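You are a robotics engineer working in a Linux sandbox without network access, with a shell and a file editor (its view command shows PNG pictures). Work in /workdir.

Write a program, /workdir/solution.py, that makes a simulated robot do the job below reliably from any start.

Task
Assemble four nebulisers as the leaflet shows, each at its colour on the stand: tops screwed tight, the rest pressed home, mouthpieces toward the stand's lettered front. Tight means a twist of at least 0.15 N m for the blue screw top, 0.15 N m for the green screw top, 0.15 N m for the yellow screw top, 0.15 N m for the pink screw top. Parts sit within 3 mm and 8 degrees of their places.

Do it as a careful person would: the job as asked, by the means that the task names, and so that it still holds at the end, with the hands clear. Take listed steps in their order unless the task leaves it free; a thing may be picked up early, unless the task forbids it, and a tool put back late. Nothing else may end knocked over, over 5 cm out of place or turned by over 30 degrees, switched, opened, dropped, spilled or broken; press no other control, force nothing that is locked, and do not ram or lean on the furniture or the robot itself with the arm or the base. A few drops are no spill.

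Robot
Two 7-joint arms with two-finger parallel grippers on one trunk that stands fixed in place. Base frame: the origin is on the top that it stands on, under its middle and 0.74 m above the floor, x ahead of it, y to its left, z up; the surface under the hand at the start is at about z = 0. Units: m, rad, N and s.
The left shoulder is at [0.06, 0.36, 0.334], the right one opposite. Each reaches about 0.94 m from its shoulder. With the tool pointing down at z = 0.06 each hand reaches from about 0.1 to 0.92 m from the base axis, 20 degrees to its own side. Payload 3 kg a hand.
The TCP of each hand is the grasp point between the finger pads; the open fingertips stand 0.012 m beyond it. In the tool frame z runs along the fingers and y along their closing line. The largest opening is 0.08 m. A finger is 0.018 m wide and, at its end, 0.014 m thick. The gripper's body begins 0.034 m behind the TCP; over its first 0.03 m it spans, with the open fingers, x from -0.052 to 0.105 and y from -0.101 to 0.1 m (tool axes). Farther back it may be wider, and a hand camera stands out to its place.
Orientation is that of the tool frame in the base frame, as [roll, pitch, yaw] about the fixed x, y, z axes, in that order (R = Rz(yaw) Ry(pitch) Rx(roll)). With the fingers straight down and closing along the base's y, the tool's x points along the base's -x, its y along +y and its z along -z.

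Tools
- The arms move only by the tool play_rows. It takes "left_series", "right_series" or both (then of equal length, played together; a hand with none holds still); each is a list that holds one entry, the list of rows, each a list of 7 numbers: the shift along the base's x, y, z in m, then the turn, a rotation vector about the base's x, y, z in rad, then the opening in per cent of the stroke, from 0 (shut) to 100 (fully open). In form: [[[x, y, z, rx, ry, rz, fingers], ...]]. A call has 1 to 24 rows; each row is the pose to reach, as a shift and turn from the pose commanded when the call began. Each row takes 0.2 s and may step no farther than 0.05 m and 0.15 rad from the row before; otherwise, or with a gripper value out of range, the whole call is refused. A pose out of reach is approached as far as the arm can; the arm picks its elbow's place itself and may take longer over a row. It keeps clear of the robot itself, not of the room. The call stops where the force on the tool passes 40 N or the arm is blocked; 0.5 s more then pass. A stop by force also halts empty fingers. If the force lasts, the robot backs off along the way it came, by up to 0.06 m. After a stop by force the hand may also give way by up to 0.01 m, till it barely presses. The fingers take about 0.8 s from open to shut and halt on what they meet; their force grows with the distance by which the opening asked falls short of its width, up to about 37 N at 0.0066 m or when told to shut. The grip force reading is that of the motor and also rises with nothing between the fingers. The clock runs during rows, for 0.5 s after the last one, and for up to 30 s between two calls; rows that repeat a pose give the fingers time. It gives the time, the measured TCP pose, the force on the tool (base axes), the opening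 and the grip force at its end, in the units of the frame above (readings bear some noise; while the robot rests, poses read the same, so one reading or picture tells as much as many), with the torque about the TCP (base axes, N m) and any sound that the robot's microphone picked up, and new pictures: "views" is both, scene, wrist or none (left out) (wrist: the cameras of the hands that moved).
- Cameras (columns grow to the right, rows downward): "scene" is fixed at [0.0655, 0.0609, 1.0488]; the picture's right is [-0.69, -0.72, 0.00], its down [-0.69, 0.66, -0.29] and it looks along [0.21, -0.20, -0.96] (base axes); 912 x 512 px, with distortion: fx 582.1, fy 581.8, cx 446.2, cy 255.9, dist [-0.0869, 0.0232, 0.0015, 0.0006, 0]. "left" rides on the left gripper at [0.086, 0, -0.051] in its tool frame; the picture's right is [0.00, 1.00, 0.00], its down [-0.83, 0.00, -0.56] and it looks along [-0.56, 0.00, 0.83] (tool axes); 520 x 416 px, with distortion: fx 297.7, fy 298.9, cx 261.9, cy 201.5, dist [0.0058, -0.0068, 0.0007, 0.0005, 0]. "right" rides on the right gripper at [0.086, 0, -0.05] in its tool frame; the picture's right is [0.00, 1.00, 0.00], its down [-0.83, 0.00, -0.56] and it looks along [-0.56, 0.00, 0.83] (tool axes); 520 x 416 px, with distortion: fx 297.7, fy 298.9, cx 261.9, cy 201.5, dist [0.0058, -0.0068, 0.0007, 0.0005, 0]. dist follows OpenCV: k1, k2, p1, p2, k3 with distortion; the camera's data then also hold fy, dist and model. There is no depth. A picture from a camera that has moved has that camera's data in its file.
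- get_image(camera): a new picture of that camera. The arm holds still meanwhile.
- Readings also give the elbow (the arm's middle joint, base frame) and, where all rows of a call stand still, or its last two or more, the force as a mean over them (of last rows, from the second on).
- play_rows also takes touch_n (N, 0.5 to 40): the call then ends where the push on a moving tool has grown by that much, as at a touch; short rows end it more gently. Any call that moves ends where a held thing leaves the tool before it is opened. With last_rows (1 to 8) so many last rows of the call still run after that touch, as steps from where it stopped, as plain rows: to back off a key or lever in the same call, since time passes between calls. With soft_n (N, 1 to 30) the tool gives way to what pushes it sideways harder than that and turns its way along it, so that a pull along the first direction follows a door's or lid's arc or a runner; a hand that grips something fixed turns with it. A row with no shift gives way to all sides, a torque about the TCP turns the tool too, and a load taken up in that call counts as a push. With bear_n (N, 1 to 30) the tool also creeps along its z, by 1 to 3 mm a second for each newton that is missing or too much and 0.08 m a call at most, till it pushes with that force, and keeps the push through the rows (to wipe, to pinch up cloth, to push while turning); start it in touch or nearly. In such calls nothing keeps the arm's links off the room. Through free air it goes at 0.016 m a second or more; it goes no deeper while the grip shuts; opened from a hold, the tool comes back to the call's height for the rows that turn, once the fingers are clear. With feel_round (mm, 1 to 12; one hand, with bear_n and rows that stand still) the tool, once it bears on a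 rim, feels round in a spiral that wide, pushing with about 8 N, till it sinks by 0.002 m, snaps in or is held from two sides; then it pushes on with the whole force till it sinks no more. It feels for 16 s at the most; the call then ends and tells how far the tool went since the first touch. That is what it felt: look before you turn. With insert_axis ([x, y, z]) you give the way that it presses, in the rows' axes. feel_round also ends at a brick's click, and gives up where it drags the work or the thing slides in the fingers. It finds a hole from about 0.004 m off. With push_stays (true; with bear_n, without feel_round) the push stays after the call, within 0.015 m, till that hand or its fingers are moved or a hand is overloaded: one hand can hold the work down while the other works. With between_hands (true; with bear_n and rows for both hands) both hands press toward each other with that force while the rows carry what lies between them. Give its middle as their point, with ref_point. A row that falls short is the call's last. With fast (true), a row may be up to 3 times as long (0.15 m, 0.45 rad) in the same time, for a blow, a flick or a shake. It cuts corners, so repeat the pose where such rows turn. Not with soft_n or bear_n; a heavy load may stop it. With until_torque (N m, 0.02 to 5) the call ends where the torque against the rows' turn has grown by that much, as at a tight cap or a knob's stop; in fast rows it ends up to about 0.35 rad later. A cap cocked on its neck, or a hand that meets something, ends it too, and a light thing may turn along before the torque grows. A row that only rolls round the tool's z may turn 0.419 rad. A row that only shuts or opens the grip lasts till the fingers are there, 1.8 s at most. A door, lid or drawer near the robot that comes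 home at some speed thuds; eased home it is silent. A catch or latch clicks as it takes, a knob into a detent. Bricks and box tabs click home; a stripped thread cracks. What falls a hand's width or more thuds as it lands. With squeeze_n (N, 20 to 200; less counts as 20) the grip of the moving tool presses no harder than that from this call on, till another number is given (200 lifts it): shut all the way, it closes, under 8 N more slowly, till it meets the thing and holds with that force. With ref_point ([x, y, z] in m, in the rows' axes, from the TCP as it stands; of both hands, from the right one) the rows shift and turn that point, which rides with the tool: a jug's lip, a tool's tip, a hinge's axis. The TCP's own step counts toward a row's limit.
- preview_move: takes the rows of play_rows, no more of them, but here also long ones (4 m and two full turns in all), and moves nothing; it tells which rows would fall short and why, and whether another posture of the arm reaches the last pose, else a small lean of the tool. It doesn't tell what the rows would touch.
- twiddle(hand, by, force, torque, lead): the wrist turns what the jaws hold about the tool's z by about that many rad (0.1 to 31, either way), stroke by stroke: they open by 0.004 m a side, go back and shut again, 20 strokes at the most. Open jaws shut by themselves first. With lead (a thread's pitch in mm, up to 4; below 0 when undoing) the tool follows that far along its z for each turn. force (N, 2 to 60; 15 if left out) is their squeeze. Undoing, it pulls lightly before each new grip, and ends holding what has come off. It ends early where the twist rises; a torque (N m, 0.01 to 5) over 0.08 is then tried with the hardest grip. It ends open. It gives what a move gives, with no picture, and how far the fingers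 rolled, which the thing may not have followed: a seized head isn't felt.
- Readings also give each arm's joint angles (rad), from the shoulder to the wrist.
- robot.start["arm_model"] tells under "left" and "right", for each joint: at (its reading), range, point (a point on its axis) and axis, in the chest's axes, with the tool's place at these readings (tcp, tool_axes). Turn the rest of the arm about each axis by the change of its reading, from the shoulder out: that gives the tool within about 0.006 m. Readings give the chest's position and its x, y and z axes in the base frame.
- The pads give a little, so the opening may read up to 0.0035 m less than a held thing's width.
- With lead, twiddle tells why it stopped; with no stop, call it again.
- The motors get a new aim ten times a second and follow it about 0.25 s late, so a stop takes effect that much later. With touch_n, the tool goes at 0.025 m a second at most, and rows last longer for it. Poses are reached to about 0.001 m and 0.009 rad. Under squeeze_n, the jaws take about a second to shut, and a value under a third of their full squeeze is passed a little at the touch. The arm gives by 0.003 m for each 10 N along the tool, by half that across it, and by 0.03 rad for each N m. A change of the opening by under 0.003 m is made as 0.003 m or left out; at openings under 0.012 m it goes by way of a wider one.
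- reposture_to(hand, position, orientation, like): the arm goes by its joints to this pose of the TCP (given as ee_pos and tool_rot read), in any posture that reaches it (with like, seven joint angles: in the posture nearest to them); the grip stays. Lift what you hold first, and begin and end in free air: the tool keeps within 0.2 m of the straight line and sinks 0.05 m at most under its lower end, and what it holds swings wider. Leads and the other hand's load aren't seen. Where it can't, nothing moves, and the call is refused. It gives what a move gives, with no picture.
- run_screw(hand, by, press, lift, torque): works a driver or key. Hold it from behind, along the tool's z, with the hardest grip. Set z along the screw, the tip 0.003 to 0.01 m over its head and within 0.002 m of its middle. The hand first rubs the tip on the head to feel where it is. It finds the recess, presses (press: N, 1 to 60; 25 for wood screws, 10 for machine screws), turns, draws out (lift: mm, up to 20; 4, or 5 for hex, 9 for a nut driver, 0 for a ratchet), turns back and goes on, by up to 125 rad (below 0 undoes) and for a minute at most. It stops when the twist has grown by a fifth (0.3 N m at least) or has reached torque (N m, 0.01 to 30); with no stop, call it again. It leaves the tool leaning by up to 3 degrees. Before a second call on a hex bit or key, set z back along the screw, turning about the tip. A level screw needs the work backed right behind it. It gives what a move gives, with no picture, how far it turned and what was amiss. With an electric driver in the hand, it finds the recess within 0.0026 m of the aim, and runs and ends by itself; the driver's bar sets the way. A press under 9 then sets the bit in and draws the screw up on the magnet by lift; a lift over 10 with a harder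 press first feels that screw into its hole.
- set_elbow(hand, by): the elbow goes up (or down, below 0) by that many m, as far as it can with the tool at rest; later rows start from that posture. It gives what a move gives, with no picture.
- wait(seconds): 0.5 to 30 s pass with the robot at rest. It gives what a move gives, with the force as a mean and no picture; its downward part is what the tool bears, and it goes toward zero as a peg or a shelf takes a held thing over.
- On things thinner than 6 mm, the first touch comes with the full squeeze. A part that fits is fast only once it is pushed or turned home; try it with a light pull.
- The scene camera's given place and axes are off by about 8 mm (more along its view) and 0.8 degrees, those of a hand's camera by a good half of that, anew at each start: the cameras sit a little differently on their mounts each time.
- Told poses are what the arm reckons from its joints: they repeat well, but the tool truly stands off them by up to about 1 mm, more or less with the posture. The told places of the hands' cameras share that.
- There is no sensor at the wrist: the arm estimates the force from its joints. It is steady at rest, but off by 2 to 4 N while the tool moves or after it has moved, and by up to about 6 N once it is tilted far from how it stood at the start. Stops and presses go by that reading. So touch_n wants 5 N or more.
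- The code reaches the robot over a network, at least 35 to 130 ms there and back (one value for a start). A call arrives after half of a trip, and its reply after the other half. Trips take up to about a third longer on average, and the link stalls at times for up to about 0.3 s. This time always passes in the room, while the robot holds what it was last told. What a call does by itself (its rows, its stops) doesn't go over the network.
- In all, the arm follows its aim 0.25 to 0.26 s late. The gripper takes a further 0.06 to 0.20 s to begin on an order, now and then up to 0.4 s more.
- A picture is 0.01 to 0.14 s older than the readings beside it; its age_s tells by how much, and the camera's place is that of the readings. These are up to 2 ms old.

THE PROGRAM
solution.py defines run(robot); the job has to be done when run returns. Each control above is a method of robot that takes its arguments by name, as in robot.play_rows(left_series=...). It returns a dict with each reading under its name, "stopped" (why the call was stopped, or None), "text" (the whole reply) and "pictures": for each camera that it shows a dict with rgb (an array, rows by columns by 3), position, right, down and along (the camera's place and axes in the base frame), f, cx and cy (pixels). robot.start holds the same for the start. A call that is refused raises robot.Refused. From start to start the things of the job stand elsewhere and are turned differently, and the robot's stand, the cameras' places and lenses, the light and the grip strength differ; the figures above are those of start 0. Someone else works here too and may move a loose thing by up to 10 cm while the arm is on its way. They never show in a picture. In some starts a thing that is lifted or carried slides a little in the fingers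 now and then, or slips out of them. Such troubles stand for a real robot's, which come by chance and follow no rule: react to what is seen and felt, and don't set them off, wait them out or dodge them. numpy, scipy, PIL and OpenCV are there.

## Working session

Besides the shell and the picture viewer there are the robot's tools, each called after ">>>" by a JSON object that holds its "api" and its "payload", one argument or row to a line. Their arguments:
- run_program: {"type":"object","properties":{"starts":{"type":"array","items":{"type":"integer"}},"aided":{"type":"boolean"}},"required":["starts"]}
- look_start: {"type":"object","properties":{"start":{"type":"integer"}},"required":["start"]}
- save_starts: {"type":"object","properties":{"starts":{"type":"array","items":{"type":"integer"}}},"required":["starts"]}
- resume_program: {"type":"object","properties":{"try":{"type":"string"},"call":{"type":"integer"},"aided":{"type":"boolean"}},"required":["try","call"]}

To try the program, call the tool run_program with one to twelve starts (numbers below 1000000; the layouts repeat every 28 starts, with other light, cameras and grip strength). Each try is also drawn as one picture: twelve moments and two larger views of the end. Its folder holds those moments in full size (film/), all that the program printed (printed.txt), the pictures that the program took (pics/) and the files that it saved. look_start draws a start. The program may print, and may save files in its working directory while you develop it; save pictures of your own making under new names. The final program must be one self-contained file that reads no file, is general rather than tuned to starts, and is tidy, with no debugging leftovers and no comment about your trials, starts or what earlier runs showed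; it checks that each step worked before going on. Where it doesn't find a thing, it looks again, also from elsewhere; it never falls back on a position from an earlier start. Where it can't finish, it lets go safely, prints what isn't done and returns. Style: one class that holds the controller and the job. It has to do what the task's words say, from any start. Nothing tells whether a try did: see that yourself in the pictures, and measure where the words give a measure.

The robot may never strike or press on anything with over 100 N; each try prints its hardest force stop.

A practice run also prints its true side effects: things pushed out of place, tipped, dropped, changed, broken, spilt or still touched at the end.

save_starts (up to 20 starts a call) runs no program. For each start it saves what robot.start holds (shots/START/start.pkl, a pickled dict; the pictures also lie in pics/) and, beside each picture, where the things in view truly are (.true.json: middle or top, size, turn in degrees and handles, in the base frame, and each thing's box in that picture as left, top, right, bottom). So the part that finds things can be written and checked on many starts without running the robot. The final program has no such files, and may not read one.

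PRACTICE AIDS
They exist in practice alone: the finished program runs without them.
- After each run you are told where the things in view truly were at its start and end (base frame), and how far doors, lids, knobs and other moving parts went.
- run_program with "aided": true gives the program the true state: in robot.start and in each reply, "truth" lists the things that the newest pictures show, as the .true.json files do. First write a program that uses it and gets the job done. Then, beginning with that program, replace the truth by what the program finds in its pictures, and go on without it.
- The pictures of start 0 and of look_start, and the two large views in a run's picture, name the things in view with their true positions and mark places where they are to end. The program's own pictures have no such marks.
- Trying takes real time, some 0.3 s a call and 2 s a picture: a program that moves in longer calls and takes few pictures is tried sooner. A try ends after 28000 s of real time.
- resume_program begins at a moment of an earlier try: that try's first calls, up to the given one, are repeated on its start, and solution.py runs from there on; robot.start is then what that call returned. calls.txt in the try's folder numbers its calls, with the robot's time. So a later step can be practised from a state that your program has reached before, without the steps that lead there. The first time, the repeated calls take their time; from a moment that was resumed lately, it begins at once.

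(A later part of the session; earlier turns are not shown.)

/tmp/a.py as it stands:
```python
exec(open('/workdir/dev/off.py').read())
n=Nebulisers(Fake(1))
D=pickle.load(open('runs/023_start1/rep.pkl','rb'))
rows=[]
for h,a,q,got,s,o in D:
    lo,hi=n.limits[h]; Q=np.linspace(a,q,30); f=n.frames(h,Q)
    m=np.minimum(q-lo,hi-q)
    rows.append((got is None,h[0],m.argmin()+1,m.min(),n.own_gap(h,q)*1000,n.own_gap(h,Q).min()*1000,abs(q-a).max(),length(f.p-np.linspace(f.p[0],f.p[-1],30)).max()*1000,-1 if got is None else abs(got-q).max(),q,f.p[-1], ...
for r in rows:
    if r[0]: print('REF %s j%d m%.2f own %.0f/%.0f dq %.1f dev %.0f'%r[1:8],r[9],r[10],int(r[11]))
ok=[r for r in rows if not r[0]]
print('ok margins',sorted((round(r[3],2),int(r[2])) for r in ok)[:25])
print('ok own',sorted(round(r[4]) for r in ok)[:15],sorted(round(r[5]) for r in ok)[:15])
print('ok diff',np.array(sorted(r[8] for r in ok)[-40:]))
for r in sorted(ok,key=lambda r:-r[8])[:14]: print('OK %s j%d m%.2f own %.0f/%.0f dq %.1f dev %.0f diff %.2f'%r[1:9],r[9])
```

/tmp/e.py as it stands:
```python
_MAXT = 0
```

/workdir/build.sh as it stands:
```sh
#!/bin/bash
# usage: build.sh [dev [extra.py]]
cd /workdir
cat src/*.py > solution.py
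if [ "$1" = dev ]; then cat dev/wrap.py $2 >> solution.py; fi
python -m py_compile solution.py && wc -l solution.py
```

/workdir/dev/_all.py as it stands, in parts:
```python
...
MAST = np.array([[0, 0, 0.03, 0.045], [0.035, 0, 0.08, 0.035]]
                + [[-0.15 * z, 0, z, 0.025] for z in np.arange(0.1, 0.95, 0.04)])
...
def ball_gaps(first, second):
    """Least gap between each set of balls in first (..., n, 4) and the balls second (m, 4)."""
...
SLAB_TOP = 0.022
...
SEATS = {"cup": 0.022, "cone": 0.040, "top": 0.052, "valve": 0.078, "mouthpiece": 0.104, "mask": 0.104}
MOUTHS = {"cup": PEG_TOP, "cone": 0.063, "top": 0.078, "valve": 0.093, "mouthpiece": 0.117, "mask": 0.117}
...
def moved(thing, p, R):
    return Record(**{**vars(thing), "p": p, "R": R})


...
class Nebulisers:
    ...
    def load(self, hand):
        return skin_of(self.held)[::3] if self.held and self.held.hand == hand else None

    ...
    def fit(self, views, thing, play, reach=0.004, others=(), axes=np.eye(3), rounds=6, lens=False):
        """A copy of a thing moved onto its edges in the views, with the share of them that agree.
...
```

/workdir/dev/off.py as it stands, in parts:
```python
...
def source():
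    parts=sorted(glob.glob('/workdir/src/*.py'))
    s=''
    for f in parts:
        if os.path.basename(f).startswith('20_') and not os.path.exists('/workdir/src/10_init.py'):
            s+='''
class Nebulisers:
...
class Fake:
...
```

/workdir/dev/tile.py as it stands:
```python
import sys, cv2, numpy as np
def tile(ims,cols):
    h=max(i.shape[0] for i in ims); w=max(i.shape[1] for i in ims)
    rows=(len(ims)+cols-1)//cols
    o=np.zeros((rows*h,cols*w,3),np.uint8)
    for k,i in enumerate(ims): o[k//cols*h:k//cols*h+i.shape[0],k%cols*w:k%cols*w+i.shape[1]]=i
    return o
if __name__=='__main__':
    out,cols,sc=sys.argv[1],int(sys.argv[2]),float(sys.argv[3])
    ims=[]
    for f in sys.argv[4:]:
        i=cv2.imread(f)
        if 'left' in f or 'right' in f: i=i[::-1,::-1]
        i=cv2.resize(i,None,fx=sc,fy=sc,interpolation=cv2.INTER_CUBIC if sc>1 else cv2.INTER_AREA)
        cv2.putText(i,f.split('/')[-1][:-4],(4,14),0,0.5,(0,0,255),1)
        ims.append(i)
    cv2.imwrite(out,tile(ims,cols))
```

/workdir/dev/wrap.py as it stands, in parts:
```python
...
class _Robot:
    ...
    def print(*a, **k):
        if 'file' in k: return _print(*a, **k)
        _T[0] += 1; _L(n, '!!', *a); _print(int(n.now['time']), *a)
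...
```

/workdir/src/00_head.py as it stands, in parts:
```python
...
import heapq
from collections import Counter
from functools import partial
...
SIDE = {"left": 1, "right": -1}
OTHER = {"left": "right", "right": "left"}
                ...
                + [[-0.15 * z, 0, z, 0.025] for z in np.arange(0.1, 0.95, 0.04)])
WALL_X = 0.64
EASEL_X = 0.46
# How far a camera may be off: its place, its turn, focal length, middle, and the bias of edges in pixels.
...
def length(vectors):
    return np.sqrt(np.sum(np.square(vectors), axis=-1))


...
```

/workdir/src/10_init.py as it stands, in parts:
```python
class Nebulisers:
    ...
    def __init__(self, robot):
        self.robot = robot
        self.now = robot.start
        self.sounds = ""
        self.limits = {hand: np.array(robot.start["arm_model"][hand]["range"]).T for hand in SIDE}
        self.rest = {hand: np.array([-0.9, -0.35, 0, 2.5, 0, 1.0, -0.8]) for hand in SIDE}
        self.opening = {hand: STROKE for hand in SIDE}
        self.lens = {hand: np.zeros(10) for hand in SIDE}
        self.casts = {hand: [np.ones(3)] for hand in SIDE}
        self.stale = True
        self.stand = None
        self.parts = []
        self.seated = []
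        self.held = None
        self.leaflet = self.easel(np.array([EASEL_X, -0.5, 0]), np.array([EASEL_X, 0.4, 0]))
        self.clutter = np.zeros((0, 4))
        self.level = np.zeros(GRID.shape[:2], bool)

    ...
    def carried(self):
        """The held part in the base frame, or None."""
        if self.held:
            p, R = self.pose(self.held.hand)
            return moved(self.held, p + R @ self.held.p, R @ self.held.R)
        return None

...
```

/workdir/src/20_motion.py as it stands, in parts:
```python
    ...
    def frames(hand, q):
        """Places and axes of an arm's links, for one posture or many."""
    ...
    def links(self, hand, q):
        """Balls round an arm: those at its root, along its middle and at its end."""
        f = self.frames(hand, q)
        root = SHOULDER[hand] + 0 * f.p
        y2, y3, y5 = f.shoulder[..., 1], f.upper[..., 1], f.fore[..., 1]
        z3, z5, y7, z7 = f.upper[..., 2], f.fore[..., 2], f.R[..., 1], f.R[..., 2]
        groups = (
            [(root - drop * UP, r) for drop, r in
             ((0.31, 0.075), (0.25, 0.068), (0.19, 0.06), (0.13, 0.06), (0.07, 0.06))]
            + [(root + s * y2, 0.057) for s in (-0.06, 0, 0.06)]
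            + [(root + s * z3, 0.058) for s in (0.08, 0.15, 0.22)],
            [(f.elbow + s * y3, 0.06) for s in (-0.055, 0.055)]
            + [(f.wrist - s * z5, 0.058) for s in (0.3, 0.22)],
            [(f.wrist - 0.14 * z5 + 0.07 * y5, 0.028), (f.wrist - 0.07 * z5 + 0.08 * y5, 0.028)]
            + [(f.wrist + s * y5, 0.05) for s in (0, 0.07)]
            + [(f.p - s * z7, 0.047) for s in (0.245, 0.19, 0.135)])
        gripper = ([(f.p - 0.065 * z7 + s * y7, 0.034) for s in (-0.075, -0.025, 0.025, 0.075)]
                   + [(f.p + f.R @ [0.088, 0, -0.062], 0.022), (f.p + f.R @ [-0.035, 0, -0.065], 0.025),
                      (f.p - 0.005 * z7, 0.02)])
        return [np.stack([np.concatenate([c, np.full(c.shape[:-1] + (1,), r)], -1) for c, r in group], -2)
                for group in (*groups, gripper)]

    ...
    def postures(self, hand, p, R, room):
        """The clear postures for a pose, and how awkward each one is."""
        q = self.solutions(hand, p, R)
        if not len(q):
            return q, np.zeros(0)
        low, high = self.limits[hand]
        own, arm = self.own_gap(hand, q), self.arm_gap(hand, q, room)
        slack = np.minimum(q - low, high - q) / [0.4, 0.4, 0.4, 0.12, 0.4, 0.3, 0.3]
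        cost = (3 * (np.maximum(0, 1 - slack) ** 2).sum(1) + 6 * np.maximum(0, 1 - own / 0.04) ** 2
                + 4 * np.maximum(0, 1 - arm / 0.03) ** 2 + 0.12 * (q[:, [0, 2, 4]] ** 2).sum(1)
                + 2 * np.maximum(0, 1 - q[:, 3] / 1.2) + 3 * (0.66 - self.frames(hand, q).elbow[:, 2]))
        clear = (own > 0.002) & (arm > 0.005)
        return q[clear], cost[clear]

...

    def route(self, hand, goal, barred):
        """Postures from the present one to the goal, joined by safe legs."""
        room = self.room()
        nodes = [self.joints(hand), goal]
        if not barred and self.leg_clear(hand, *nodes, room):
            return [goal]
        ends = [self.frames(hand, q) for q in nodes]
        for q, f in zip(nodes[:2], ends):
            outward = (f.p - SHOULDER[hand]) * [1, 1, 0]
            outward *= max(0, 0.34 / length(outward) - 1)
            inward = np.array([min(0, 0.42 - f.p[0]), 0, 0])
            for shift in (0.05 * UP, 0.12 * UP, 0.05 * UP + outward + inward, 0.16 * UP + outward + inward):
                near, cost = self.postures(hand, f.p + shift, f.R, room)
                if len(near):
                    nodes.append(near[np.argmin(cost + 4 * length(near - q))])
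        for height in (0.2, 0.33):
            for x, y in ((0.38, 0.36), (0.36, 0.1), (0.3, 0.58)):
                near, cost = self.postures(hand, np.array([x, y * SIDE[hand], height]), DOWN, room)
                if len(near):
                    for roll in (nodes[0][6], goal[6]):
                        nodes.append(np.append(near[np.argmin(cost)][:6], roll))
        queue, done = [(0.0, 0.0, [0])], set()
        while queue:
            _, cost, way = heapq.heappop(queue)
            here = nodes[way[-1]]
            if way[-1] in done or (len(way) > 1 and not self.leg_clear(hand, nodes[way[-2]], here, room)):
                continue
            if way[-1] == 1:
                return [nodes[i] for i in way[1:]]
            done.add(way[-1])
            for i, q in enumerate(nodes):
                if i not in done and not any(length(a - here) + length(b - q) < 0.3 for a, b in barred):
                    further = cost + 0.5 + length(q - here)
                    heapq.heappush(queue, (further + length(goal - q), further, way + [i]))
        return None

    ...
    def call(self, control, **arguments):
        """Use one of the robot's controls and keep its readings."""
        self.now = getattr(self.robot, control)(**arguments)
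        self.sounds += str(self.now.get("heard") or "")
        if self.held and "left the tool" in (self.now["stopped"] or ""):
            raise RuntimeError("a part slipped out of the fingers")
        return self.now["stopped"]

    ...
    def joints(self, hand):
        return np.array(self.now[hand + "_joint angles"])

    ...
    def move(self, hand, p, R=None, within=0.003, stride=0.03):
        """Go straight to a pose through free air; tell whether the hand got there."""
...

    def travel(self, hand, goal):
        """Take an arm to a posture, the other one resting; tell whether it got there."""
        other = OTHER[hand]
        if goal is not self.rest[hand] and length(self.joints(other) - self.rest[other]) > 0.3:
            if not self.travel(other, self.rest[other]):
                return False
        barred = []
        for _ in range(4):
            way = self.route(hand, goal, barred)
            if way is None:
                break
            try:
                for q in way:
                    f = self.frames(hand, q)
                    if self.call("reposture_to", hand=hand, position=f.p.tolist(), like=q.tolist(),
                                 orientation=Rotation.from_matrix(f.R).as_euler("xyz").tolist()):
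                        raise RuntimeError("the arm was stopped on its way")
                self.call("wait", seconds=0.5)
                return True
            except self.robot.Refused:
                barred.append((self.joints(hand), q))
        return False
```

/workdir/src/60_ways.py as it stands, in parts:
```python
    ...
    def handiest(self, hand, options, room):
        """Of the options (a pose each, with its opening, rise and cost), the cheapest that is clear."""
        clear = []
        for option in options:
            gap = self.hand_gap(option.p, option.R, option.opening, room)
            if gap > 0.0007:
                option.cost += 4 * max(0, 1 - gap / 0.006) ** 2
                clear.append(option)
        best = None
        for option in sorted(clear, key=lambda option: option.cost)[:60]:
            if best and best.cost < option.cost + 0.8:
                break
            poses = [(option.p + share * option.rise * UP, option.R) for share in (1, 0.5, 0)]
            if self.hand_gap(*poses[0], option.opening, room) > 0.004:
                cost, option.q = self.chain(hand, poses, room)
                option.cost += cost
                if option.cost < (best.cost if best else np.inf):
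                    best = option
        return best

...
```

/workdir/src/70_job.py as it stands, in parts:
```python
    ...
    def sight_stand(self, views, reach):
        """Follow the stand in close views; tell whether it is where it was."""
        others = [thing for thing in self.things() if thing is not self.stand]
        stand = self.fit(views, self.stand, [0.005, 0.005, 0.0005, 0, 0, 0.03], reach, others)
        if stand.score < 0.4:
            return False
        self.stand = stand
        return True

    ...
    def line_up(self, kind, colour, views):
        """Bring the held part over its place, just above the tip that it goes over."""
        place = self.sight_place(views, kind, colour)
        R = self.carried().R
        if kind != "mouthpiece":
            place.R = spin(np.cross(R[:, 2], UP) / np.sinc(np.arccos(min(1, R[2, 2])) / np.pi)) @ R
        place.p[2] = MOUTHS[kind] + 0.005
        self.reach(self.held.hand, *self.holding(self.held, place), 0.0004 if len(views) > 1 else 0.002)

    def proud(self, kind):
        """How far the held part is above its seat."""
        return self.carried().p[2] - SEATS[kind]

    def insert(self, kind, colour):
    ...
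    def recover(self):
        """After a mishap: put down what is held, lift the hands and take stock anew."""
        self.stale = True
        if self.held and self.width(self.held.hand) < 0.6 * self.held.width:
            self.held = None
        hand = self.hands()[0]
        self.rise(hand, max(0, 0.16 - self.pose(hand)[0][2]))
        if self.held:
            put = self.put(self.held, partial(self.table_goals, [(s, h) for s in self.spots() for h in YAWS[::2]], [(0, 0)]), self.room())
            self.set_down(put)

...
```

```bash
cd /workdir && sed -i 's/np.arccos(-f.R\[:,2,2\])/np.arccos(np.clip(-f.R[:,2,2],-1,1))/' /tmp/a.py && python /tmp/a.py
```

```text
REF r j4 m1.15 own 15/15 dq 2.7 dev 69 [ 1.61  0.44 -0.3   1.89  0.52  0.96 -2.08] [0.16 0.25 0.18] 34
REF r j4 m0.15 own 27/27 dq 2.8 dev 115 [ 0.08 -0.01  1.27  2.88 -1.68  0.83 -0.33] [ 0.23 -0.07  0.11] 51
REF r j7 m0.42 own 5/5 dq 3.1 dev 17 [ 0.58  0.71  0.95  1.69 -0.67  1.38 -3.23] [0.22 0.23 0.2 ] 17
REF r j5 m0.35 own 27/26 dq 2.4 dev 63 [ 0.2   1.12  1.18  2.14 -2.51  0.54 -1.6 ] [0.13 0.26 0.13] 52
REF r j6 m0.03 own 46/46 dq 3.1 dev 95 [ 1.75 -0.32 -1.83  2.79 -2.67 -0.55 -2.38] [ 0.24 -0.23  0.16] 34
REF r j2 m0.63 own 14/14 dq 1.0 dev 57 [ 0.51  1.1   1.13  1.53 -0.64  1.65  0.69] [0.18 0.2  0.14] 34
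REF l j4 m0.12 own 38/38 dq 1.8 dev 76 [-0.22 -0.17  1.37  2.92 -1.03 -0.01  1.59] [0.16 0.03 0.1 ] 34
REF l j4 m1.05 own 26/26 dq 1.1 dev 5 [ 1.79  0.54 -0.47  1.98  0.37  0.7  -0.7 ] [ 0.2  -0.23  0.11] 34
REF l j2 m0.35 own 31/8 dq 1.3 dev 79 [ 0.73  1.38  1.28  1.07 -1.15  2.31  0.15] [ 0.24 -0.19  0.14] 51
REF l j4 m0.10 own 94/94 dq 1.8 dev 142 [-1.36 -0.2   0.96  2.93 -1.63  0.67 -0.39] [0.31 0.57 0.13] 51
REF l j7 m0.24 own 11/11 dq 1.6 dev 51 [ 1.51  0.41 -0.11  2.1   0.07  0.64  1.84] [ 0.16 -0.22  0.12] 17
REF l j4 m0.99 own 17/17 dq 1.8 dev 32 [ 0.83  0.46  0.51  2.05 -1.15  0.89 -1.  ] [ 0.28 -0.2   0.15] 34
REF l j4 m0.04 own 66/66 dq 3.0 dev 118 [ 2.15 -1.45 -1.17  3.   -1.16  1.81 -3.17] [0.19 0.18 0.19] 17
REF l j4 m0.04 own 61/61 dq 2.2 dev 71 [-0.09 -1.14 -1.4   3.   -1.1   1.37 -2.32] [0.16 0.55 0.13] 17
REF l j4 m0.10 own 36/21 dq 1.6 dev 45 [ 0.6  -1.02 -1.19  2.94 -0.88  1.67  0.33] [0.21 0.47 0.17] 34
REF l j4 m0.12 own 83/83 dq 2.3 dev 96 [-1.45 -0.14  0.93  2.92 -1.67 -0.07 -1.3 ] [0.36 0.44 0.11] 34
REF l j4 m0.06 own 9/9 dq 3.0 dev 92 [-1.1  -0.38  0.92  2.98 -2.43  0.1  -0.03] [0.32 0.44 0.12] 39
REF l j4 m0.03 own 63/63 dq 1.7 dev 56 [ 0.82 -1.28 -1.2   3.01 -1.17  1.33 -0.39] [0.32 0.39 0.19] 2
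REF l j4 m0.10 own 42/42 dq 1.5 dev 78 [ 0.09 -1.12 -1.4   2.93 -0.87  1.6   0.75] [0.15 0.51 0.15] 34
ok margins [(np.float64(0.02), 4), (np.float64(0.02), 6), (np.float64(0.02), 6), (np.float64(0.02), 6), (np.float64(0.03), 4), (np.float64(0.03), 4), (np.float64(0.04), 4), (np.float64(0.05), 4), (np.float64(0.05), 6), (np.float64(0.06), 4), (np.float64(0.06), 4), (np.float64(0.06), 4), (np.float64(0.06), 6), (np.float64(0.06), 6), (np.float64(0.06), 6), (np.float64(0.07), 4), (np.float64(0.07), 4), (np.float64(0.07), 6), (np.float64(0.08), 4), (np.float64(0.08), 4), (np.float64(0.08), 4), (np.float64(0.08), 4), (np.float64(0.08), 4), (np.float64(0.08), 6), (np.float64(0.08), 6)]
ok own [6, 11, 12, 19, 24, 25, 28, 28, 29, 30, 30, 34, 37, 37, 39] [6, 7, 8, 11, 11, 11, 12, 12, 17, 19, 24, 25, 25, 25, 27]
ok diff [0.05 0.05 0.05 0.05 0.05 0.05 0.05 0.05 0.05 0.06 0.06 0.06 0.06 0.06 0.06 0.06 0.06 0.07 0.07 0.07 0.07 0.07 0.07 0.07 0.08 0.08 0.08 0.09 0.09 0.09 0.09 0.1  0.1  0.12 0.12 0.12 0.14 0.18 0.2
 0.3 ]
OK l j4 m0.22 own 37/37 dq 2.3 dev 135 diff 0.30 [-0.23 -0.48  1.68  2.81 -0.32 -0.19 -2.02]
OK r j4 m0.46 own 170/170 dq 1.3 dev 35 diff 0.20 [-1.37 -0.07  0.73  2.57 -0.3   1.47 -0.27]
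OK l j4 m0.38 own 153/140 dq 0.8 dev 85 diff 0.18 [ 1.26 -0.04 -1.1   2.66  0.1   1.09  0.15]
OK l j6 m0.02 own 117/30 dq 2.8 dev 137 diff 0.14 [-0.11 -0.09  0.02  2.68 -2.56 -0.55 -1.84]
OK l j4 m0.28 own 114/114 dq 0.9 dev 14 diff 0.12 [-0.05  0.07  0.21  2.75  0.18  1.21  0.09]
OK r j4 m0.42 own 179/166 dq 1.5 dev 32 diff 0.12 [ 0.06  0.07 -0.06  2.62 -0.33  0.7  -0.51]
OK l j6 m0.02 own 72/72 dq 2.7 dev 108 diff 0.12 [ 1.96  0.24 -1.93  2.72 -2.71 -0.55  1.53]
OK l j6 m0.02 own 87/87 dq 1.8 dev 124 diff 0.10 [ 0.95 -0.14 -0.19  2.75 -2.6  -0.55  1.23]
OK l j4 m0.19 own 139/139 dq 3.4 dev 8 diff 0.10 [ 0.51 -0.05 -0.62  2.84 -0.09  0.34 -2.98]
OK l j4 m0.11 own 61/61 dq 1.2 dev 24 diff 0.09 [-0.23 -0.1  -0.2   2.93  0.16  1.2   0.09]
OK r j6 m0.09 own 65/52 dq 1.9 dev 145 diff 0.09 [-1.26  0.17 -0.12  2.73 -2.51 -0.48  0.45]
OK r j4 m0.07 own 25/25 dq 2.0 dev 65 diff 0.09 [ 2.29 -0.44 -1.04  2.97 -0.78  0.54  1.84]
OK r j4 m0.48 own 208/69 dq 0.8 dev 23 diff 0.09 [-0.16 -0.08  0.97  2.56  0.52  0.77  0.93]
OK r j6 m0.52 own 73/73 dq 1.4 dev 24 diff 0.08 [ 1.48  0.38 -0.35  2.24 -0.38 -0.06 -2.56]
```

```bash
cd /workdir && python - <<'E'
s=open('src/20_motion.py').read()
s=s.replace("2 * np.maximum(0, 1 - q[:, 3] / 1.2)","3 * np.maximum(0, 1 - q[:, 3] / 2.0)")
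s=s.replace('''    def route(self, hand, goal, barred):
        """Postures from the present one to the goal, joined by safe legs."""''','''    def route(self, hand, goal, refused):
        """Postures from the present one to the goal, joined by safe legs; short ones to those refused."""''')
s=s.replace("if not barred and self.leg_clear","if not refused and self.leg_clear")
s=s.replace('''        queue, done = [(0.0, 0.0, [0])], set()
''','''        nodes += self.trail[hand]
        queue, done = [(0.0, 0.0, [0])], set()
''')
s=s.replace('''                if i not in done and not any(length(a - here) + length(b - q) < 0.3 for a, b in barred):
''','''                if i not in done and (abs(q - here).max() < SHORT_LEG or all(length(q - r) > 0.1 for r in refused)):
''')
i=s.index("    def travel(")
s=s[:i]+'''    def swing(self, hand, q):
        """Move the joints evenly to a posture, or go straight if that is refused and the way is short."""
        f, before = self.frames(hand, q), self.joints(hand)
        try:
            if self.call("reposture_to", hand=hand, position=f.p.tolist(), like=q.tolist(),
                         orientation=Rotation.from_matrix(f.R).as_euler("xyz").tolist()):
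                raise RuntimeError("the arm was stopped on its way")
        except self.robot.Refused:
            return abs(q - before).max() < SHORT_LEG and self.move(hand, f.p, f.R)
        self.trail[hand].append(before)
        return True

    def travel(self, hand, goal):
        """Take an arm to a posture, the other one resting; tell whether it got there."""
        other = OTHER[hand]
        if goal is not self.rest[hand] and length(self.joints(other) - self.rest[other]) > 0.3:
            if not self.travel(other, self.rest[other]):
                return False
        refused = []
        for _ in range(8):
            way = self.route(hand, goal, refused)
            if way is None:
                break
            missed = next((q for q in way if not self.swing(hand, q)), None)
            if missed is None:
                self.call("wait", seconds=0.5)
                return True
            refused.append(missed)
        return False
'''
open('src/20_motion.py','w').write(s)
s=open('src/00_head.py').read()
s=s.replace("from collections import Counter","from collections import Counter, deque")
s=s.replace("WALL_X = 0.64\n","SHORT_LEG = 0.7\nWALL_X = 0.64\n")
open('src/00_head.py','w').write(s)
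s=open('src/10_init.py').read()
s=s.replace("        self.opening = {","        self.trail = {hand: deque(maxlen=6) for hand in SIDE}\n        self.opening = {")
s=s.replace("        self.stale = True\n","        self.stale = True\n        self.shunned = []\n")
open('src/10_init.py','w').write(s)
s=open('src/60_ways.py').read()
s=s.replace('''                option.cost += 4 * max(0, 1 - gap / 0.006) ** 2
''','''                option.cost += 4 * max(0, 1 - gap / 0.006) ** 2
                option.cost += sum(3 for own, p, R in self.shunned if own == hand and length(p - option.p) < 0.1
                                   and np.trace(R.T @ option.R) > 2.8)
''')
open('src/60_ways.py','w').write(s)
s=open('src/70_job.py').read()
s=s.replace('''        stand = self.fit(views, self.stand, [0.005, 0.005, 0.0005, 0, 0, 0.03], reach, others)
''','''        level = moved(self.stand, np.append(self.stand.p[:2], SLAB_TOP), self.stand.R)
        stand = self.fit(views, level, [0.005, 0.005, 0.001, 0, 0, 0.03], reach, others)
''')
s=s.replace('''        place.p[2] = MOUTHS[kind] + 0.005
''','''        place.p[2] += MOUTHS[kind] - SEATS[kind] + 0.005
''')
s=s.replace('''        return self.carried().p[2] - SEATS[kind]
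''','''        return self.carried().p[2] - SEATS[kind] - self.stand.p[2] + SLAB_TOP
''')
open('src/70_job.py','w').write(s)
E
echo "_MAXT = 4" > /tmp/e.py; ./build.sh dev /tmp/e.py
```

```text
1511 solution.py
```

>>> {"api": "run_program", "payload": {
  "starts": [1,7],
  "aided": true
}}

```text
start 1: the program ran to its end; ended at 435 s after 332 calls; force stops 0; side effects: neb jet green is still touched; picture: runs/024_start1/film.png
truly, at the start (base frame, m): nebuliser stand middle [0.277, 0.06, 0.017], turned -88.0 degrees; jet cone middle [0.193, -0.297, 0.019], turned -142.0 degrees; jet cone middle [0.28, 0.455, 0.023], turned -90.0 degrees; jet cone middle [0.355, -0.355, 0.023], turned -90.0 degrees; jet cone middle [0.355, 0.335, 0.023], turned -90.0 degrees; blue nebuliser cup middle [0.355, 0.395, 0.025], turned -90.0 degrees; blue screw top middle [0.43, 0.395, 0.024], turned -90.0 degrees; blue valve chamber middle [0.43, -0.175, 0.024], turned -90.0 degrees; blue mouthpiece middle [0.273, 0.335, 0.03], turned -90.0 degrees; green nebuliser cup middle [0.355, -0.235, 0.025], turned -90.0 degrees; green screw top middle [0.43, -0.295, 0.024], turned -90.0 degrees; green valve chamber middle [0.355, 0.275, 0.024], turned -90.0 degrees; green mouthpiece middle [0.268, -0.174, 0.017], turned 43.0 degrees; yellow nebuliser cup middle [0.43, 0.335, 0.025], turned -90.0 degrees; yellow screw top middle [0.28, 0.395, 0.024], turned -90.0 degrees; yellow valve chamber middle [0.355, -0.175, 0.024], turned -90.0 degrees
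truly, at the end (base frame, m): nebuliser stand middle [0.277, 0.06, 0.017], turned -88.0 degrees; jet cone middle [0.193, -0.297, 0.019], turned -142.0 degrees; jet cone middle [0.28, 0.455, 0.142], turned -90.0 degrees; jet cone middle [0.355, -0.355, 0.023], turned -90.0 degrees; jet cone middle [0.274, 0.174, 0.059], turned -177.0 degrees; blue nebuliser cup middle [0.274, 0.174, 0.043], turned -58.0 degrees; blue screw top middle [0.43, 0.395, 0.024], turned -90.0 degrees; blue valve chamber middle [0.43, -0.175, 0.024], turned -90.0 degrees; blue mouthpiece middle [0.273, 0.335, 0.03], turned -90.0 degrees; green nebuliser cup middle [0.277, 0.098, 0.043], turned 92.0 degrees; green screw top middle [0.43, -0.295, 0.024], turned -90.0 degrees; green valve chamber middle [0.355, 0.275, 0.024], turned -90.0 degrees; green mouthpiece middle [0.268, -0.174, 0.017], turned 43.0 degrees; yellow nebuliser cup middle [0.28, 0.022, 0.043], turned -178.0 degrees; yellow screw top middle [0.28, 0.395, 0.024], turned -90.0 degrees; yellow valve chamber middle [0.355, -0.175, 0.024], turned -90.0 degrees
156 blue cup: there is no clear way for the arm
430 green cone: there is no clear way for the arm
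r way for the arm

During handling of the above exception, another exception occurred:

Traceback (most recent call last):
  File "solution.py", line 1503, in run
    n.work()
    ~~~~~~^^
  File "solution.py", line 1423, in work
    self.recover()
    ~~~~~~~~~~~~^^
  File "solution.py", line 1400, in recover
    self.set_down(put)
    ~~~~~~~~~~~~~^^^^^
  File "solution.py", line 1229, in set_down
    self.go(hand, put.q)
    ~~~~~~~^^^^^^^^^^^^^
  File "solution.py", line 1151, in go
    raise RuntimeError("there is no clear way for the arm")
RuntimeError: there is no clear way for the arm

start 7: the program ran to its end; ended at 686 s after 468 calls; force stops 0; side effects: none; picture: runs/024_start7/film.png
truly, at the start (base frame, m): nebuliser stand middle [0.275, -0.05, 0.017], turned -90.0 degrees; jet cone middle [0.114, -0.463, 0.019], turned -170.0 degrees; jet cone middle [0.263, 0.37, 0.023], turned -88.0 degrees; jet cone middle [0.355, -0.455, 0.023], turned -90.0 degrees; jet cone middle [0.342, 0.252, 0.023], turned -88.0 degrees; blue nebuliser cup middle [0.34, 0.312, 0.025], turned -88.0 degrees; blue screw top middle [0.415, 0.315, 0.024], turned -88.0 degrees; blue valve chamber middle [0.43, -0.275, 0.024], turned -90.0 degrees; blue mouthpiece middle [0.259, 0.249, 0.03], turned -88.0 degrees; green nebuliser cup middle [0.355, -0.335, 0.025], turned -90.0 degrees; green screw top middle [0.43, -0.395, 0.024], turned -90.0 degrees; green valve chamber middle [0.344, 0.192, 0.024], turned -88.0 degrees; green mouthpiece middle [0.273, -0.275, 0.03], turned -90.0 degrees; yellow nebuliser cup middle [0.417, 0.255, 0.025], turned -88.0 degrees; yellow screw top middle [0.265, 0.31, 0.024], turned -88.0 degrees; yellow valve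 chamber middle [0.355, -0.275, 0.024], turned -90.0 degrees
truly, at the end (base frame, m): nebuliser stand middle [0.275, -0.05, 0.017], turned -90.0 degrees; jet cone middle [0.114, -0.463, 0.019], turned -170.0 degrees; jet cone middle [0.263, 0.37, 0.023], turned -88.0 degrees; jet cone middle [0.355, -0.455, 0.023], turned -90.0 degrees; jet cone middle [0.342, 0.252, 0.023], turned -88.0 degrees; blue nebuliser cup middle [0.276, 0.064, 0.043], turned 151.0 degrees; blue screw top middle [0.415, 0.315, 0.024], turned -88.0 degrees; blue valve chamber middle [0.43, -0.275, 0.024], turned -90.0 degrees; blue mouthpiece middle [0.259, 0.249, 0.03], turned -88.0 degrees; green nebuliser cup middle [0.277, -0.012, 0.043], turned -180.0 degrees; green screw top middle [0.43, -0.395, 0.024], turned -90.0 degrees; green valve chamber middle [0.344, 0.192, 0.024], turned -88.0 degrees; green mouthpiece middle [0.273, -0.275, 0.03], turned -90.0 degrees; yellow nebuliser cup middle [0.277, -0.088, 0.043], turned -179.0 degrees; yellow screw top middle [0.265, 0.31, 0.024], turned -88.0 degrees; yellow valve chamber middle [0.355, -0.275, 0.024], turned -90.0 degrees
199 blue cup: there is no clear way for the arm
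402 pink cup: there is no clear way for the arm
466 pink cup: there is no clear way for the arm
526 pink cup: there is no clear way for the arm
590 pink cup: there is no clear way for the arm
```

```bash
cd /workdir && grep -h "REFUSED\|no route\|other posture\|way \|!!" runs/024_start1/trace.txt | cut -c1-230; echo;  grep -h "REFUSED\|no route\|other posture\|way \|!!" runs/024_start7/trace.txt | cut -c1-230 | head -24
```

```text
  81  109.0   way way left lean 0.00 cost 2.1+1.4 take [355.7 393.   33. ] put [275.  172.1  53.1] 
  85       REFUSED reposture_to left [0.356, 0.393, 0.103] [1.06, -1.04, -1.59, 2.91, -1.46, 1.05, 0.27] from [-0.87, -0.35, -0.03, 2.5, -0.01, 1.0, -0.79] it found no way there; nothing moved
  85       REFUSED reposture_to left [0.356, 0.393, 0.153] [0.96, -1.15, -1.38, 2.92, -1.29, 1.21, 0.21] from [-0.87, -0.35, -0.03, 2.5, -0.01, 1.0, -0.79] it found no way there; nothing moved
  86       REFUSED reposture_to left [0.356, 0.393, 0.103] [1.06, -1.04, -1.59, 2.91, -1.46, 1.05, 0.27] from [1.1, -0.98, -1.42, 2.8, -1.22, 1.08, 0.19] it found no way there; nothing moved
  97       REFUSED reposture_to left [0.316, 0.136, 0.133] [-1.22, 0.67, 1.71, 2.82, -1.09, 0.77, -1.12] from [-0.36, -0.31, 1.44, 2.75, 0.65, 0.52, 1.8] it found no way there; nothing moved
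  97       REFUSED reposture_to left [0.316, 0.136, 0.242] [-1.39, 0.98, 2.08, 2.77, -0.89, 1.19, -1.18] from [-0.36, -0.31, 1.44, 2.75, 0.65, 0.52, 1.8] it found no way there; nothing moved
  97  156.4    no route left [-0.36, -0.31, 1.44, 2.75, 0.65, 0.52, 1.8] [-1.19, 0.55, 1.52, 2.95, -1.31, 0.57, -1.0]
  97  156.4 !! blue cup: there is no clear way for the arm
 142  208.0   way way right lean 0.00 cost 0.6+0.7 take [388.4  60.4  33. ] put [275.7 171.4  51.9] 
 169  255.6   way way right lean 0.00 cost 0.8+0.8 take [ 355.1 -235.5   33. ] put [277.9  98.9  52.9] 
 199  290.9   way way left lean 0.00 cost 0.4+0.6 take [430.9 334.2  33. ] put [280.4  22.6  51.9] 
 228  327.3   way way left lean 0.00 cost 1.5+0.6 take [ 260.2 -300.2   33. ] put [283.  -53.2  52. ] 
 229       REFUSED reposture_to left [0.26, -0.3, 0.103] [1.11, 0.73, 0.2, 1.63, -0.18, 0.81, -2.02] from [0.7, 0.09, 0.28, 2.72, -0.1, 0.34, -1.77] it found no way there; nothing moved
 229       REFUSED reposture_to left [0.26, -0.3, 0.153] [1.08, 0.65, 0.24, 1.63, -0.18, 0.89, -2.02] from [0.7, 0.09, 0.28, 2.72, -0.1, 0.34, -1.77] it found no way there; nothing moved
 229       REFUSED reposture_to left [0.26, -0.3, 0.223] [1.03, 0.56, 0.3, 1.59, -0.18, 1.02, -2.02] from [0.7, 0.09, 0.28, 2.72, -0.1, 0.34, -1.77] it found no way there; nothing moved
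 230       REFUSED reposture_to left [0.26, -0.3, 0.103] [1.11, 0.73, 0.2, 1.63, -0.18, 0.81, -2.02] from [1.09, 0.51, 0.22, 1.54, -0.12, 1.1, -2.05] it found no way there; nothing moved
 260  369.8   way way right lean 0.00 cost 2.4+1.1 take [355.9 333.9  41. ] put [275.  170.9  78.4] 
 291  409.4   way way left lean 0.00 cost 3.2+1.2 take [281.4 454.6  41. ] put [277.9  98.8  78.1] 
 306       REFUSED reposture_to left [0.278, 0.099, 0.133] [0.84, -0.18, 0.04, 2.92, 0.02, 0.41, -3.29] from [0.81, 0.24, -1.39, 2.73, -2.56, -0.43, -1.12] it found no way there; nothing moved
 306       REFUSED reposture_to left [0.38, 0.36, 0.2] [0.33, -0.52, -0.39, 2.94, -0.3, 0.71, -3.29] from [0.81, 0.24, -1.39, 2.73, -2.56, -0.43, -1.12] it found no way there; nothing moved
 306       REFUSED reposture_to left [0.373, 0.494, 0.161] [0.68, -0.71, -1.27, 2.83, -0.99, 0.84, -2.86] from [0.81, 0.24, -1.39, 2.73, -2.56, -0.43, -1.12] it found no way there; nothing moved
 306       REFUSED reposture_to left [0.373, 0.494, 0.271] [0.56, -0.95, -0.94, 2.74, -0.78, 1.21, -2.92] from [0.81, 0.24, -1.39, 2.73, -2.56, -0.43, -1.12] it found no way there; nothing moved
 306       REFUSED reposture_to left [0.38, 0.36, 0.2] [0.33, -0.52, -0.39, 2.94, -0.3, 0.71, -1.12] from [0.81, 0.24, -1.39, 2.73, -2.56, -0.43, -1.12] it found no way there; nothing moved
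 306       REFUSED reposture_to left [0.3, 0.58, 0.2] [-0.46, -0.49, -0.33, 2.92, -0.24, 0.7, -3.29] from [0.81, 0.24, -1.39, 2.73, -2.56, -0.43, -1.12] it found no way there; nothing moved
 306       REFUSED reposture_to left [0.3, 0.58, 0.2] [-0.46, -0.49, -0.33, 2.92, -0.24, 0.7, -1.12] from [0.81, 0.24, -1.39, 2.73, -2.56, -0.43, -1.12] it found no way there; nothing moved
 306       REFUSED reposture_to left [0.3, 0.58, 0.2] [-0.46, -0.48, -0.33, 2.92, -0.24, 0.7, -0.79] from [0.81, 0.24, -1.39, 2.73, -2.56, -0.43, -1.12] it found no way there; nothing moved
 306  430.2 !! green cone: there is no clear way for the arm
 307       REFUSED reposture_to left [0.391, 0.15, 0.098] [0.5, 0.07, 0.06, 2.75, -0.02, 0.32, -2.56] from [1.42, 0.24, -1.97, 2.7, -2.73, -0.57, -0.91] it found no way there; nothing moved
 307       REFUSED reposture_to left [0.391, 0.15, 0.148] [0.63, -0.1, -0.07, 2.75, -0.02, 0.48, -2.56] from [1.42, 0.24, -1.97, 2.7, -2.73, -0.57, -0.91] it found no way there; nothing moved
 307       REFUSED reposture_to left [0.38, 0.36, 0.2] [0.33, -0.52, -0.39, 2.94, -0.3, 0.71, -2.56] from [1.42, 0.24, -1.97, 2.7, -2.73, -0.57, -0.91] it found no way there; nothing moved
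 307       REFUSED reposture_to left [0.373, 0.494, 0.21] [0.63, -0.89, -1.14, 2.8, -0.94, 1.06, -2.86] from [1.42, 0.24, -1.97, 2.7, -2.73, -0.57, -0.91] it found no way there; nothing moved
 307       REFUSED reposture_to left [0.38, 0.36, 0.2] [0.33, -0.52, -0.39, 2.94, -0.3, 0.71, -0.91] from [1.42, 0.24, -1.97, 2.7, -2.73, -0.57, -0.91] it found no way there; nothing moved
 307       REFUSED reposture_to left [0.3, 0.58, 0.2] [-0.46, -0.49, -0.33, 2.92, -0.24, 0.7, -2.56] from [1.42, 0.24, -1.97, 2.7, -2.73, -0.57, -0.91] it found no way there; nothing moved
 307       REFUSED reposture_to left [0.3, 0.58, 0.2] [-0.46, -0.49, -0.33, 2.92, -0.24, 0.7, -0.91] from [1.42, 0.24, -1.97, 2.7, -2.73, -0.57, -0.91] it found no way there; nothing moved
 307       REFUSED reposture_to left [0.3, 0.58, 0.2] [-0.46, -0.48, -0.33, 2.92, -0.24, 0.7, -0.79] from [1.42, 0.24, -1.97, 2.7, -2.73, -0.57, -0.91] it found no way there; nothing moved
    raise RuntimeError("there is no clear way for the arm")
RuntimeError: there is no clear way for the arm
    raise RuntimeError("there is no clear way for the arm")
RuntimeError: there is no clear way for the arm

 111       REFUSED reposture_to right [0.187, -0.412, 0.23] [0.14, -1.01, -0.69, 3.01, -0.33, 1.63, 0.51] from [-0.41, -0.2, -0.61, 2.51, -0.37, 1.37, -0.28] it found no way there; nothing moved
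 112       REFUSED reposture_to right [0.187, -0.412, 0.23] [0.14, -1.01, -0.69, 3.01, -0.33, 1.63, 0.51] from [0.03, -1.02, -0.48, 2.93, -0.18, 1.75, 0.43] it found no way there; nothing moved
 115  173.6   way way left lean 0.00 cost 2.3+0.5 take [340.2 311.9  33. ] put [277.5  62.   52.4] 
 118  199.0    no route left [-0.86, -0.35, -0.04, 2.5, -0.02, 1.0, -0.79] [-1.88, 0.69, 1.66, 2.97, -1.28, 0.73, -1.36]
 118  199.0 !! blue cup: there is no clear way for the arm
 154  241.2   way way right lean 0.00 cost 2.0+0.8 take [340.6 312.   33. ] put [278.   62.2  52.6] 
 180  296.0   way way left lean 0.00 cost 2.4+0.6 take [ 354.9 -334.6   33. ] put [277.5 -11.7  52.9] 
 207  341.4   way way left lean 0.00 cost 0.5+0.4 take [417.7 254.7  33. ] put [276.7 -87.9  51.9] 
 235  373.3   way way left lean -0.20 cost 5.2+0.7 take [ 193.5 -392.5   33. ] put [ 277.1 -163.6   52.3] 
 237       REFUSED reposture_to left [0.194, -0.392, 0.103] [0.81, 1.23, 0.95, 1.14, -0.76, 1.13, -1.24] from [1.02, 0.95, 0.22, 1.22, -0.22, 0.99, -0.56] it found no way there; nothing moved
 237       REFUSED reposture_to left [0.194, -0.392, 0.153] [0.8, 1.16, 0.98, 1.15, -0.72, 1.19, -1.24] from [1.02, 0.95, 0.22, 1.22, -0.22, 0.99, -0.56] it found no way there; nothing moved
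 238       REFUSED reposture_to left [0.194, -0.392, 0.103] [0.81, 1.23, 0.95, 1.14, -0.76, 1.13, -1.24] from [1.01, 0.77, 0.26, 1.12, -0.19, 1.27, -0.58] it found no way there; nothing moved
 242       REFUSED reposture_to left [0.194, -0.392, 0.103] [0.81, 1.23, 0.95, 1.14, -0.76, 1.13, -1.24] from [0.57, 1.28, 1.32, 1.18, -1.13, 1.4, -0.63] it found no way there; nothing moved
 246       REFUSED reposture_to left [0.194, -0.392, 0.103] [0.81, 1.23, 0.95, 1.14, -0.76, 1.13, -1.24] from [0.57, 1.28, 1.32, 1.18, -1.13, 1.4, -0.63] it found no way there; nothing moved
 250       REFUSED reposture_to left [0.194, -0.392, 0.103] [0.81, 1.23, 0.95, 1.14, -0.76, 1.13, -1.24] from [0.57, 1.28, 1.32, 1.18, -1.13, 1.4, -0.63] it found no way there; nothing moved
 254       REFUSED reposture_to left [0.194, -0.392, 0.103] [0.81, 1.23, 0.95, 1.14, -0.76, 1.13, -1.24] from [0.57, 1.28, 1.32, 1.18, -1.13, 1.4, -0.63] it found no way there; nothing moved
 258       REFUSED reposture_to left [0.194, -0.392, 0.103] [0.81, 1.23, 0.95, 1.14, -0.76, 1.13, -1.24] from [0.57, 1.28, 1.32, 1.18, -1.13, 1.4, -0.63] it found no way there; nothing moved
 262  402.5 !! pink cup: there is no clear way for the arm
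 297  442.0   way way left lean -0.20 cost 5.3+0.7 take [ 193.6 -392.4   33. ] put [ 276.7 -162.4   52.7] 
 301       REFUSED reposture_to left [0.194, -0.392, 0.103] [0.81, 1.23, 0.95, 1.14, -0.76, 1.13, -1.24] from [0.19, -0.04, 0.56, 2.27, -0.41, 1.35, -0.64] it found no way there; nothing moved
 301       REFUSED reposture_to left [0.194, -0.392, 0.153] [0.8, 1.16, 0.98, 1.15, -0.72, 1.19, -1.24] from [0.19, -0.04, 0.56, 2.27, -0.41, 1.35, -0.64] it found no way there; nothing moved
 301  466.9    no route left [0.19, -0.04, 0.56, 2.27, -0.41, 1.35, -0.64] [0.81, 1.23, 0.95, 1.14, -0.76, 1.13, -1.24]
 301  466.9 !! pink cup: there is no clear way for the arm
 336  504.1   way way left lean -0.20 cost 5.3+0.7 take [ 193.5 -392.4   33. ] put [ 276.7 -162.1   52.4] 
```

```bash
cd /workdir && python - <<'E'
s=open('src/20_motion.py').read()
s=s.replace("y2, y3, y5 = f.shoulder[..., 1], f.upper[..., 1], f.fore[..., 1]","y2, y3, y5 = f.shoulder[..., 1], f.upper[..., 1], -SIDE[hand] * f.fore[..., 1]")
open('src/20_motion.py','w').write(s)
E
cat > /tmp/a.py <<'E'
exec(open('/workdir/dev/off.py').read())
import re
n=Nebulisers(Fake(1))
D=pickle.load(open('runs/023_start1/rep.pkl','rb'))
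for f in glob.glob('runs/024_*/trace.txt'):
    seen=set()
    for l in open(f):
        if 'REFUSED' in l:
            h=l.split()[3]; p,q,a=[np.array(eval(x)) for x in re.findall(r'\[.*?\]',l)]
            k=(tuple(q.round(1)),tuple(a.round(1)))
            if k not in seen: D.append((h,a,q,None,'',n.rest[OTHER[h]])); seen.add(k)
def gaps(h,q,o):
    root,middle,end,gripper=n.links(h,q); far=np.concatenate([end,gripper],-2)
    apart = length(far[..., :, None, :3] - root[..., None, :, :3]) - far[..., 3:] - root[..., None, :, 3]
    al=np.concatenate([middle,far],-2)
    return np.array([apart.min(),ball_gaps(al,MAST).min(),ball_gaps(al,np.vstack(n.links(OTHER[h],o))).min(),ball_gaps(root,MAST).min()])*1000
ok=[]
for h,a,q,got,s,o in D:
    g=gaps(h,np.linspace(a,q if got is None else got,30)[3:],o)
    if got is None: print('REF',h[0],g.round(),q)
    else: ok.append(g)
ok=np.array(ok)
for k in range(4): print(np.sort(ok[:,k])[:16].round())
E
python /tmp/a.py
```

```text
REF r [257.  94.  20. 216.] [ 1.61  0.44 -0.3   1.89  0.52  0.96 -2.08]
REF r [ 27.  41. 276. 236.] [ 0.08 -0.01  1.27  2.88 -1.68  0.83 -0.33]
REF r [245. 193.  11. 235.] [ 0.58  0.71  0.95  1.69 -0.67  1.38 -3.23]
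REF r [ 90. 105.  30. 235.] [ 0.2   1.12  1.18  2.14 -2.51  0.54 -1.6 ]
REF r [ 46. 148. 360. 235.] [ 1.75 -0.32 -1.83  2.79 -2.67 -0.55 -2.38]
REF r [242. 193.  19. 235.] [ 0.51  1.1   1.13  1.53 -0.64  1.65  0.69]
REF l [ 25.  43. 154. 235.] [-0.22 -0.17  1.37  2.92 -1.03 -0.01  1.59]
REF l [235.  58.  29. 190.] [ 1.79  0.54 -0.47  1.98  0.37  0.7  -0.7 ]
REF l [260. 209. -26. 236.] [ 0.73  1.38  1.28  1.07 -1.15  2.31  0.15]
REF l [ 23. 254. 341. 235.] [-1.36 -0.2   0.96  2.93 -1.63  0.67 -0.39]
REF l [140.  80.  15. 225.] [ 1.51  0.41 -0.11  2.1   0.07  0.64  1.84]
REF l [139. 136.  21. 235.] [ 0.83  0.46  0.51  2.05 -1.15  0.89 -1.  ]
REF l [ 14. 141. 341. 232.] [ 2.15 -1.45 -1.17  3.   -1.16  1.81 -3.17]
REF l [  6. 322. 557. 235.] [-0.09 -1.14 -1.4   3.   -1.1   1.37 -2.32]
REF l [ 21. 205. 454. 198.] [ 0.6  -1.02 -1.19  2.94 -0.88  1.67  0.33]
REF l [ 30. 311. 498. 245.] [-1.45 -0.14  0.93  2.92 -1.67 -0.07 -1.3 ]
REF l [  9. 203. 401. 222.] [-1.1  -0.38  0.92  2.98 -2.43  0.1  -0.03]
REF l [  9. 245. 495. 235.] [ 0.82 -1.28 -1.2   3.01 -1.17  1.33 -0.39]
REF l [ 41. 226. 482. 214.] [ 0.09 -1.12 -1.4   2.93 -0.87  1.6   0.75]
REF r [ 11. 273. 539. 236.] [ 0.14 -1.01 -0.69  3.01 -0.33  1.63  0.51]
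REF r [ 11. 282. 566. 236.] [ 0.14 -1.01 -0.69  3.01 -0.33  1.63  0.51]
REF l [287. 148. -34. 222.] [ 0.81  1.23  0.95  1.14 -0.76  1.13 -1.24]
REF l [287. 148. -35. 223.] [ 0.8   1.16  0.98  1.15 -0.72  1.19 -1.24]
REF l [287. 150. -34. 231.] [ 0.81  1.23  0.95  1.14 -0.76  1.13 -1.24]
REF l [281. 183. -34. 238.] [ 0.81  1.23  0.95  1.14 -0.76  1.13 -1.24]
REF l [235. 183. -34. 235.] [ 0.81  1.23  0.95  1.14 -0.76  1.13 -1.24]
REF l [235. 185. -34. 235.] [ 0.8   1.16  0.98  1.15 -0.72  1.19 -1.24]
REF l [235. 183. -34. 235.] [ 0.81  1.23  0.95  1.14 -0.76  1.13 -1.24]
REF l [235. 185. -33. 235.] [ 0.8   1.16  0.97  1.15 -0.72  1.19 -1.24]
REF l [235. 183. -34. 235.] [ 0.81  1.23  0.95  1.14 -0.76  1.13 -1.24]
REF l [235. 185. -33. 235.] [ 0.8   1.16  0.97  1.15 -0.72  1.19 -1.24]
REF l [ 13. 245. 484. 229.] [ 1.06 -1.04 -1.59  2.91 -1.46  1.05  0.27]
REF l [ 19. 235. 480. 227.] [ 0.96 -1.15 -1.38  2.92 -1.29  1.21  0.21]
REF l [ 13. 374. 613. 245.] [ 1.06 -1.04 -1.59  2.91 -1.46  1.05  0.27]
REF l [ 57. 138. 267. 245.] [-1.22  0.67  1.71  2.82 -1.09  0.77 -1.12]
REF l [ 99. 113. 262. 245.] [-1.39  0.98  2.08  2.77 -0.89  1.19 -1.18]
REF l [194. 127.  12. 219.] [ 1.11  0.73  0.2   1.63 -0.18  0.81 -2.02]
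REF l [194. 136.  10. 230.] [ 1.08  0.65  0.24  1.63 -0.18  0.89 -2.02]
REF l [195. 147.  43. 241.] [ 1.03  0.56  0.3   1.59 -0.18  1.02 -2.02]
REF l [284. 127.   7. 219.] [ 1.11  0.73  0.2   1.63 -0.18  0.81 -2.02]
REF l [ 64. 152. 330. 244.] [ 0.84 -0.18  0.04  2.92  0.02  0.41 -3.29]
REF l [ 55. 290. 512. 235.] [ 0.33 -0.52 -0.39  2.94 -0.3   0.71 -3.29]
REF l [ 51. 348. 519. 240.] [ 0.68 -0.71 -1.27  2.83 -0.99  0.84 -2.86]
REF l [ 73. 348. 521. 237.] [ 0.56 -0.95 -0.94  2.74 -0.78  1.21 -2.92]
REF l [ 55. 290. 512. 235.] [ 0.33 -0.52 -0.39  2.94 -0.3   0.71 -1.12]
REF l [ 58. 244. 495. 235.] [-0.46 -0.49 -0.33  2.92 -0.24  0.7  -3.29]
REF l [ 58. 244. 495. 235.] [-0.46 -0.49 -0.33  2.92 -0.24  0.7  -1.12]
REF l [ 58. 246. 496. 235.] [-0.46 -0.48 -0.33  2.92 -0.24  0.7  -0.79]
REF l [ 77. 251. 387. 236.] [ 0.5   0.07  0.06  2.75 -0.02  0.32 -2.56]
REF l [ 76. 251. 387. 239.] [ 0.63 -0.1  -0.07  2.75 -0.02  0.48 -2.56]
REF l [ 48. 290. 491. 235.] [ 0.33 -0.52 -0.39  2.94 -0.3   0.71 -2.56]
REF l [ 58. 327. 506. 239.] [ 0.63 -0.89 -1.14  2.8  -0.94  1.06 -2.86]
REF l [ 48. 290. 491. 235.] [ 0.33 -0.52 -0.39  2.94 -0.3   0.71 -0.91]
REF l [ 52. 244. 495. 235.] [-0.46 -0.49 -0.33  2.92 -0.24  0.7  -2.56]
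REF l [ 52. 244. 495. 235.] [-0.46 -0.49 -0.33  2.92 -0.24  0.7  -0.91]
REF l [ 52. 246. 496. 235.] [-0.46 -0.48 -0.33  2.92 -0.24  0.7  -0.79]
[23. 27. 28. 30. 38. 46. 46. 48. 50. 50. 52. 53. 54. 56. 57. 58.]
[ 7. 12. 13. 13. 16. 17. 17. 24. 29. 30. 30. 32. 32. 33. 35. 37.]
[42. 42. 43. 46. 51. 52. 54. 55. 55. 56. 65. 67. 70. 73. 73. 73.]
[148. 154. 157. 185. 191. 196. 202. 203. 203. 208. 210. 210. 214. 215. 215. 217.]
```

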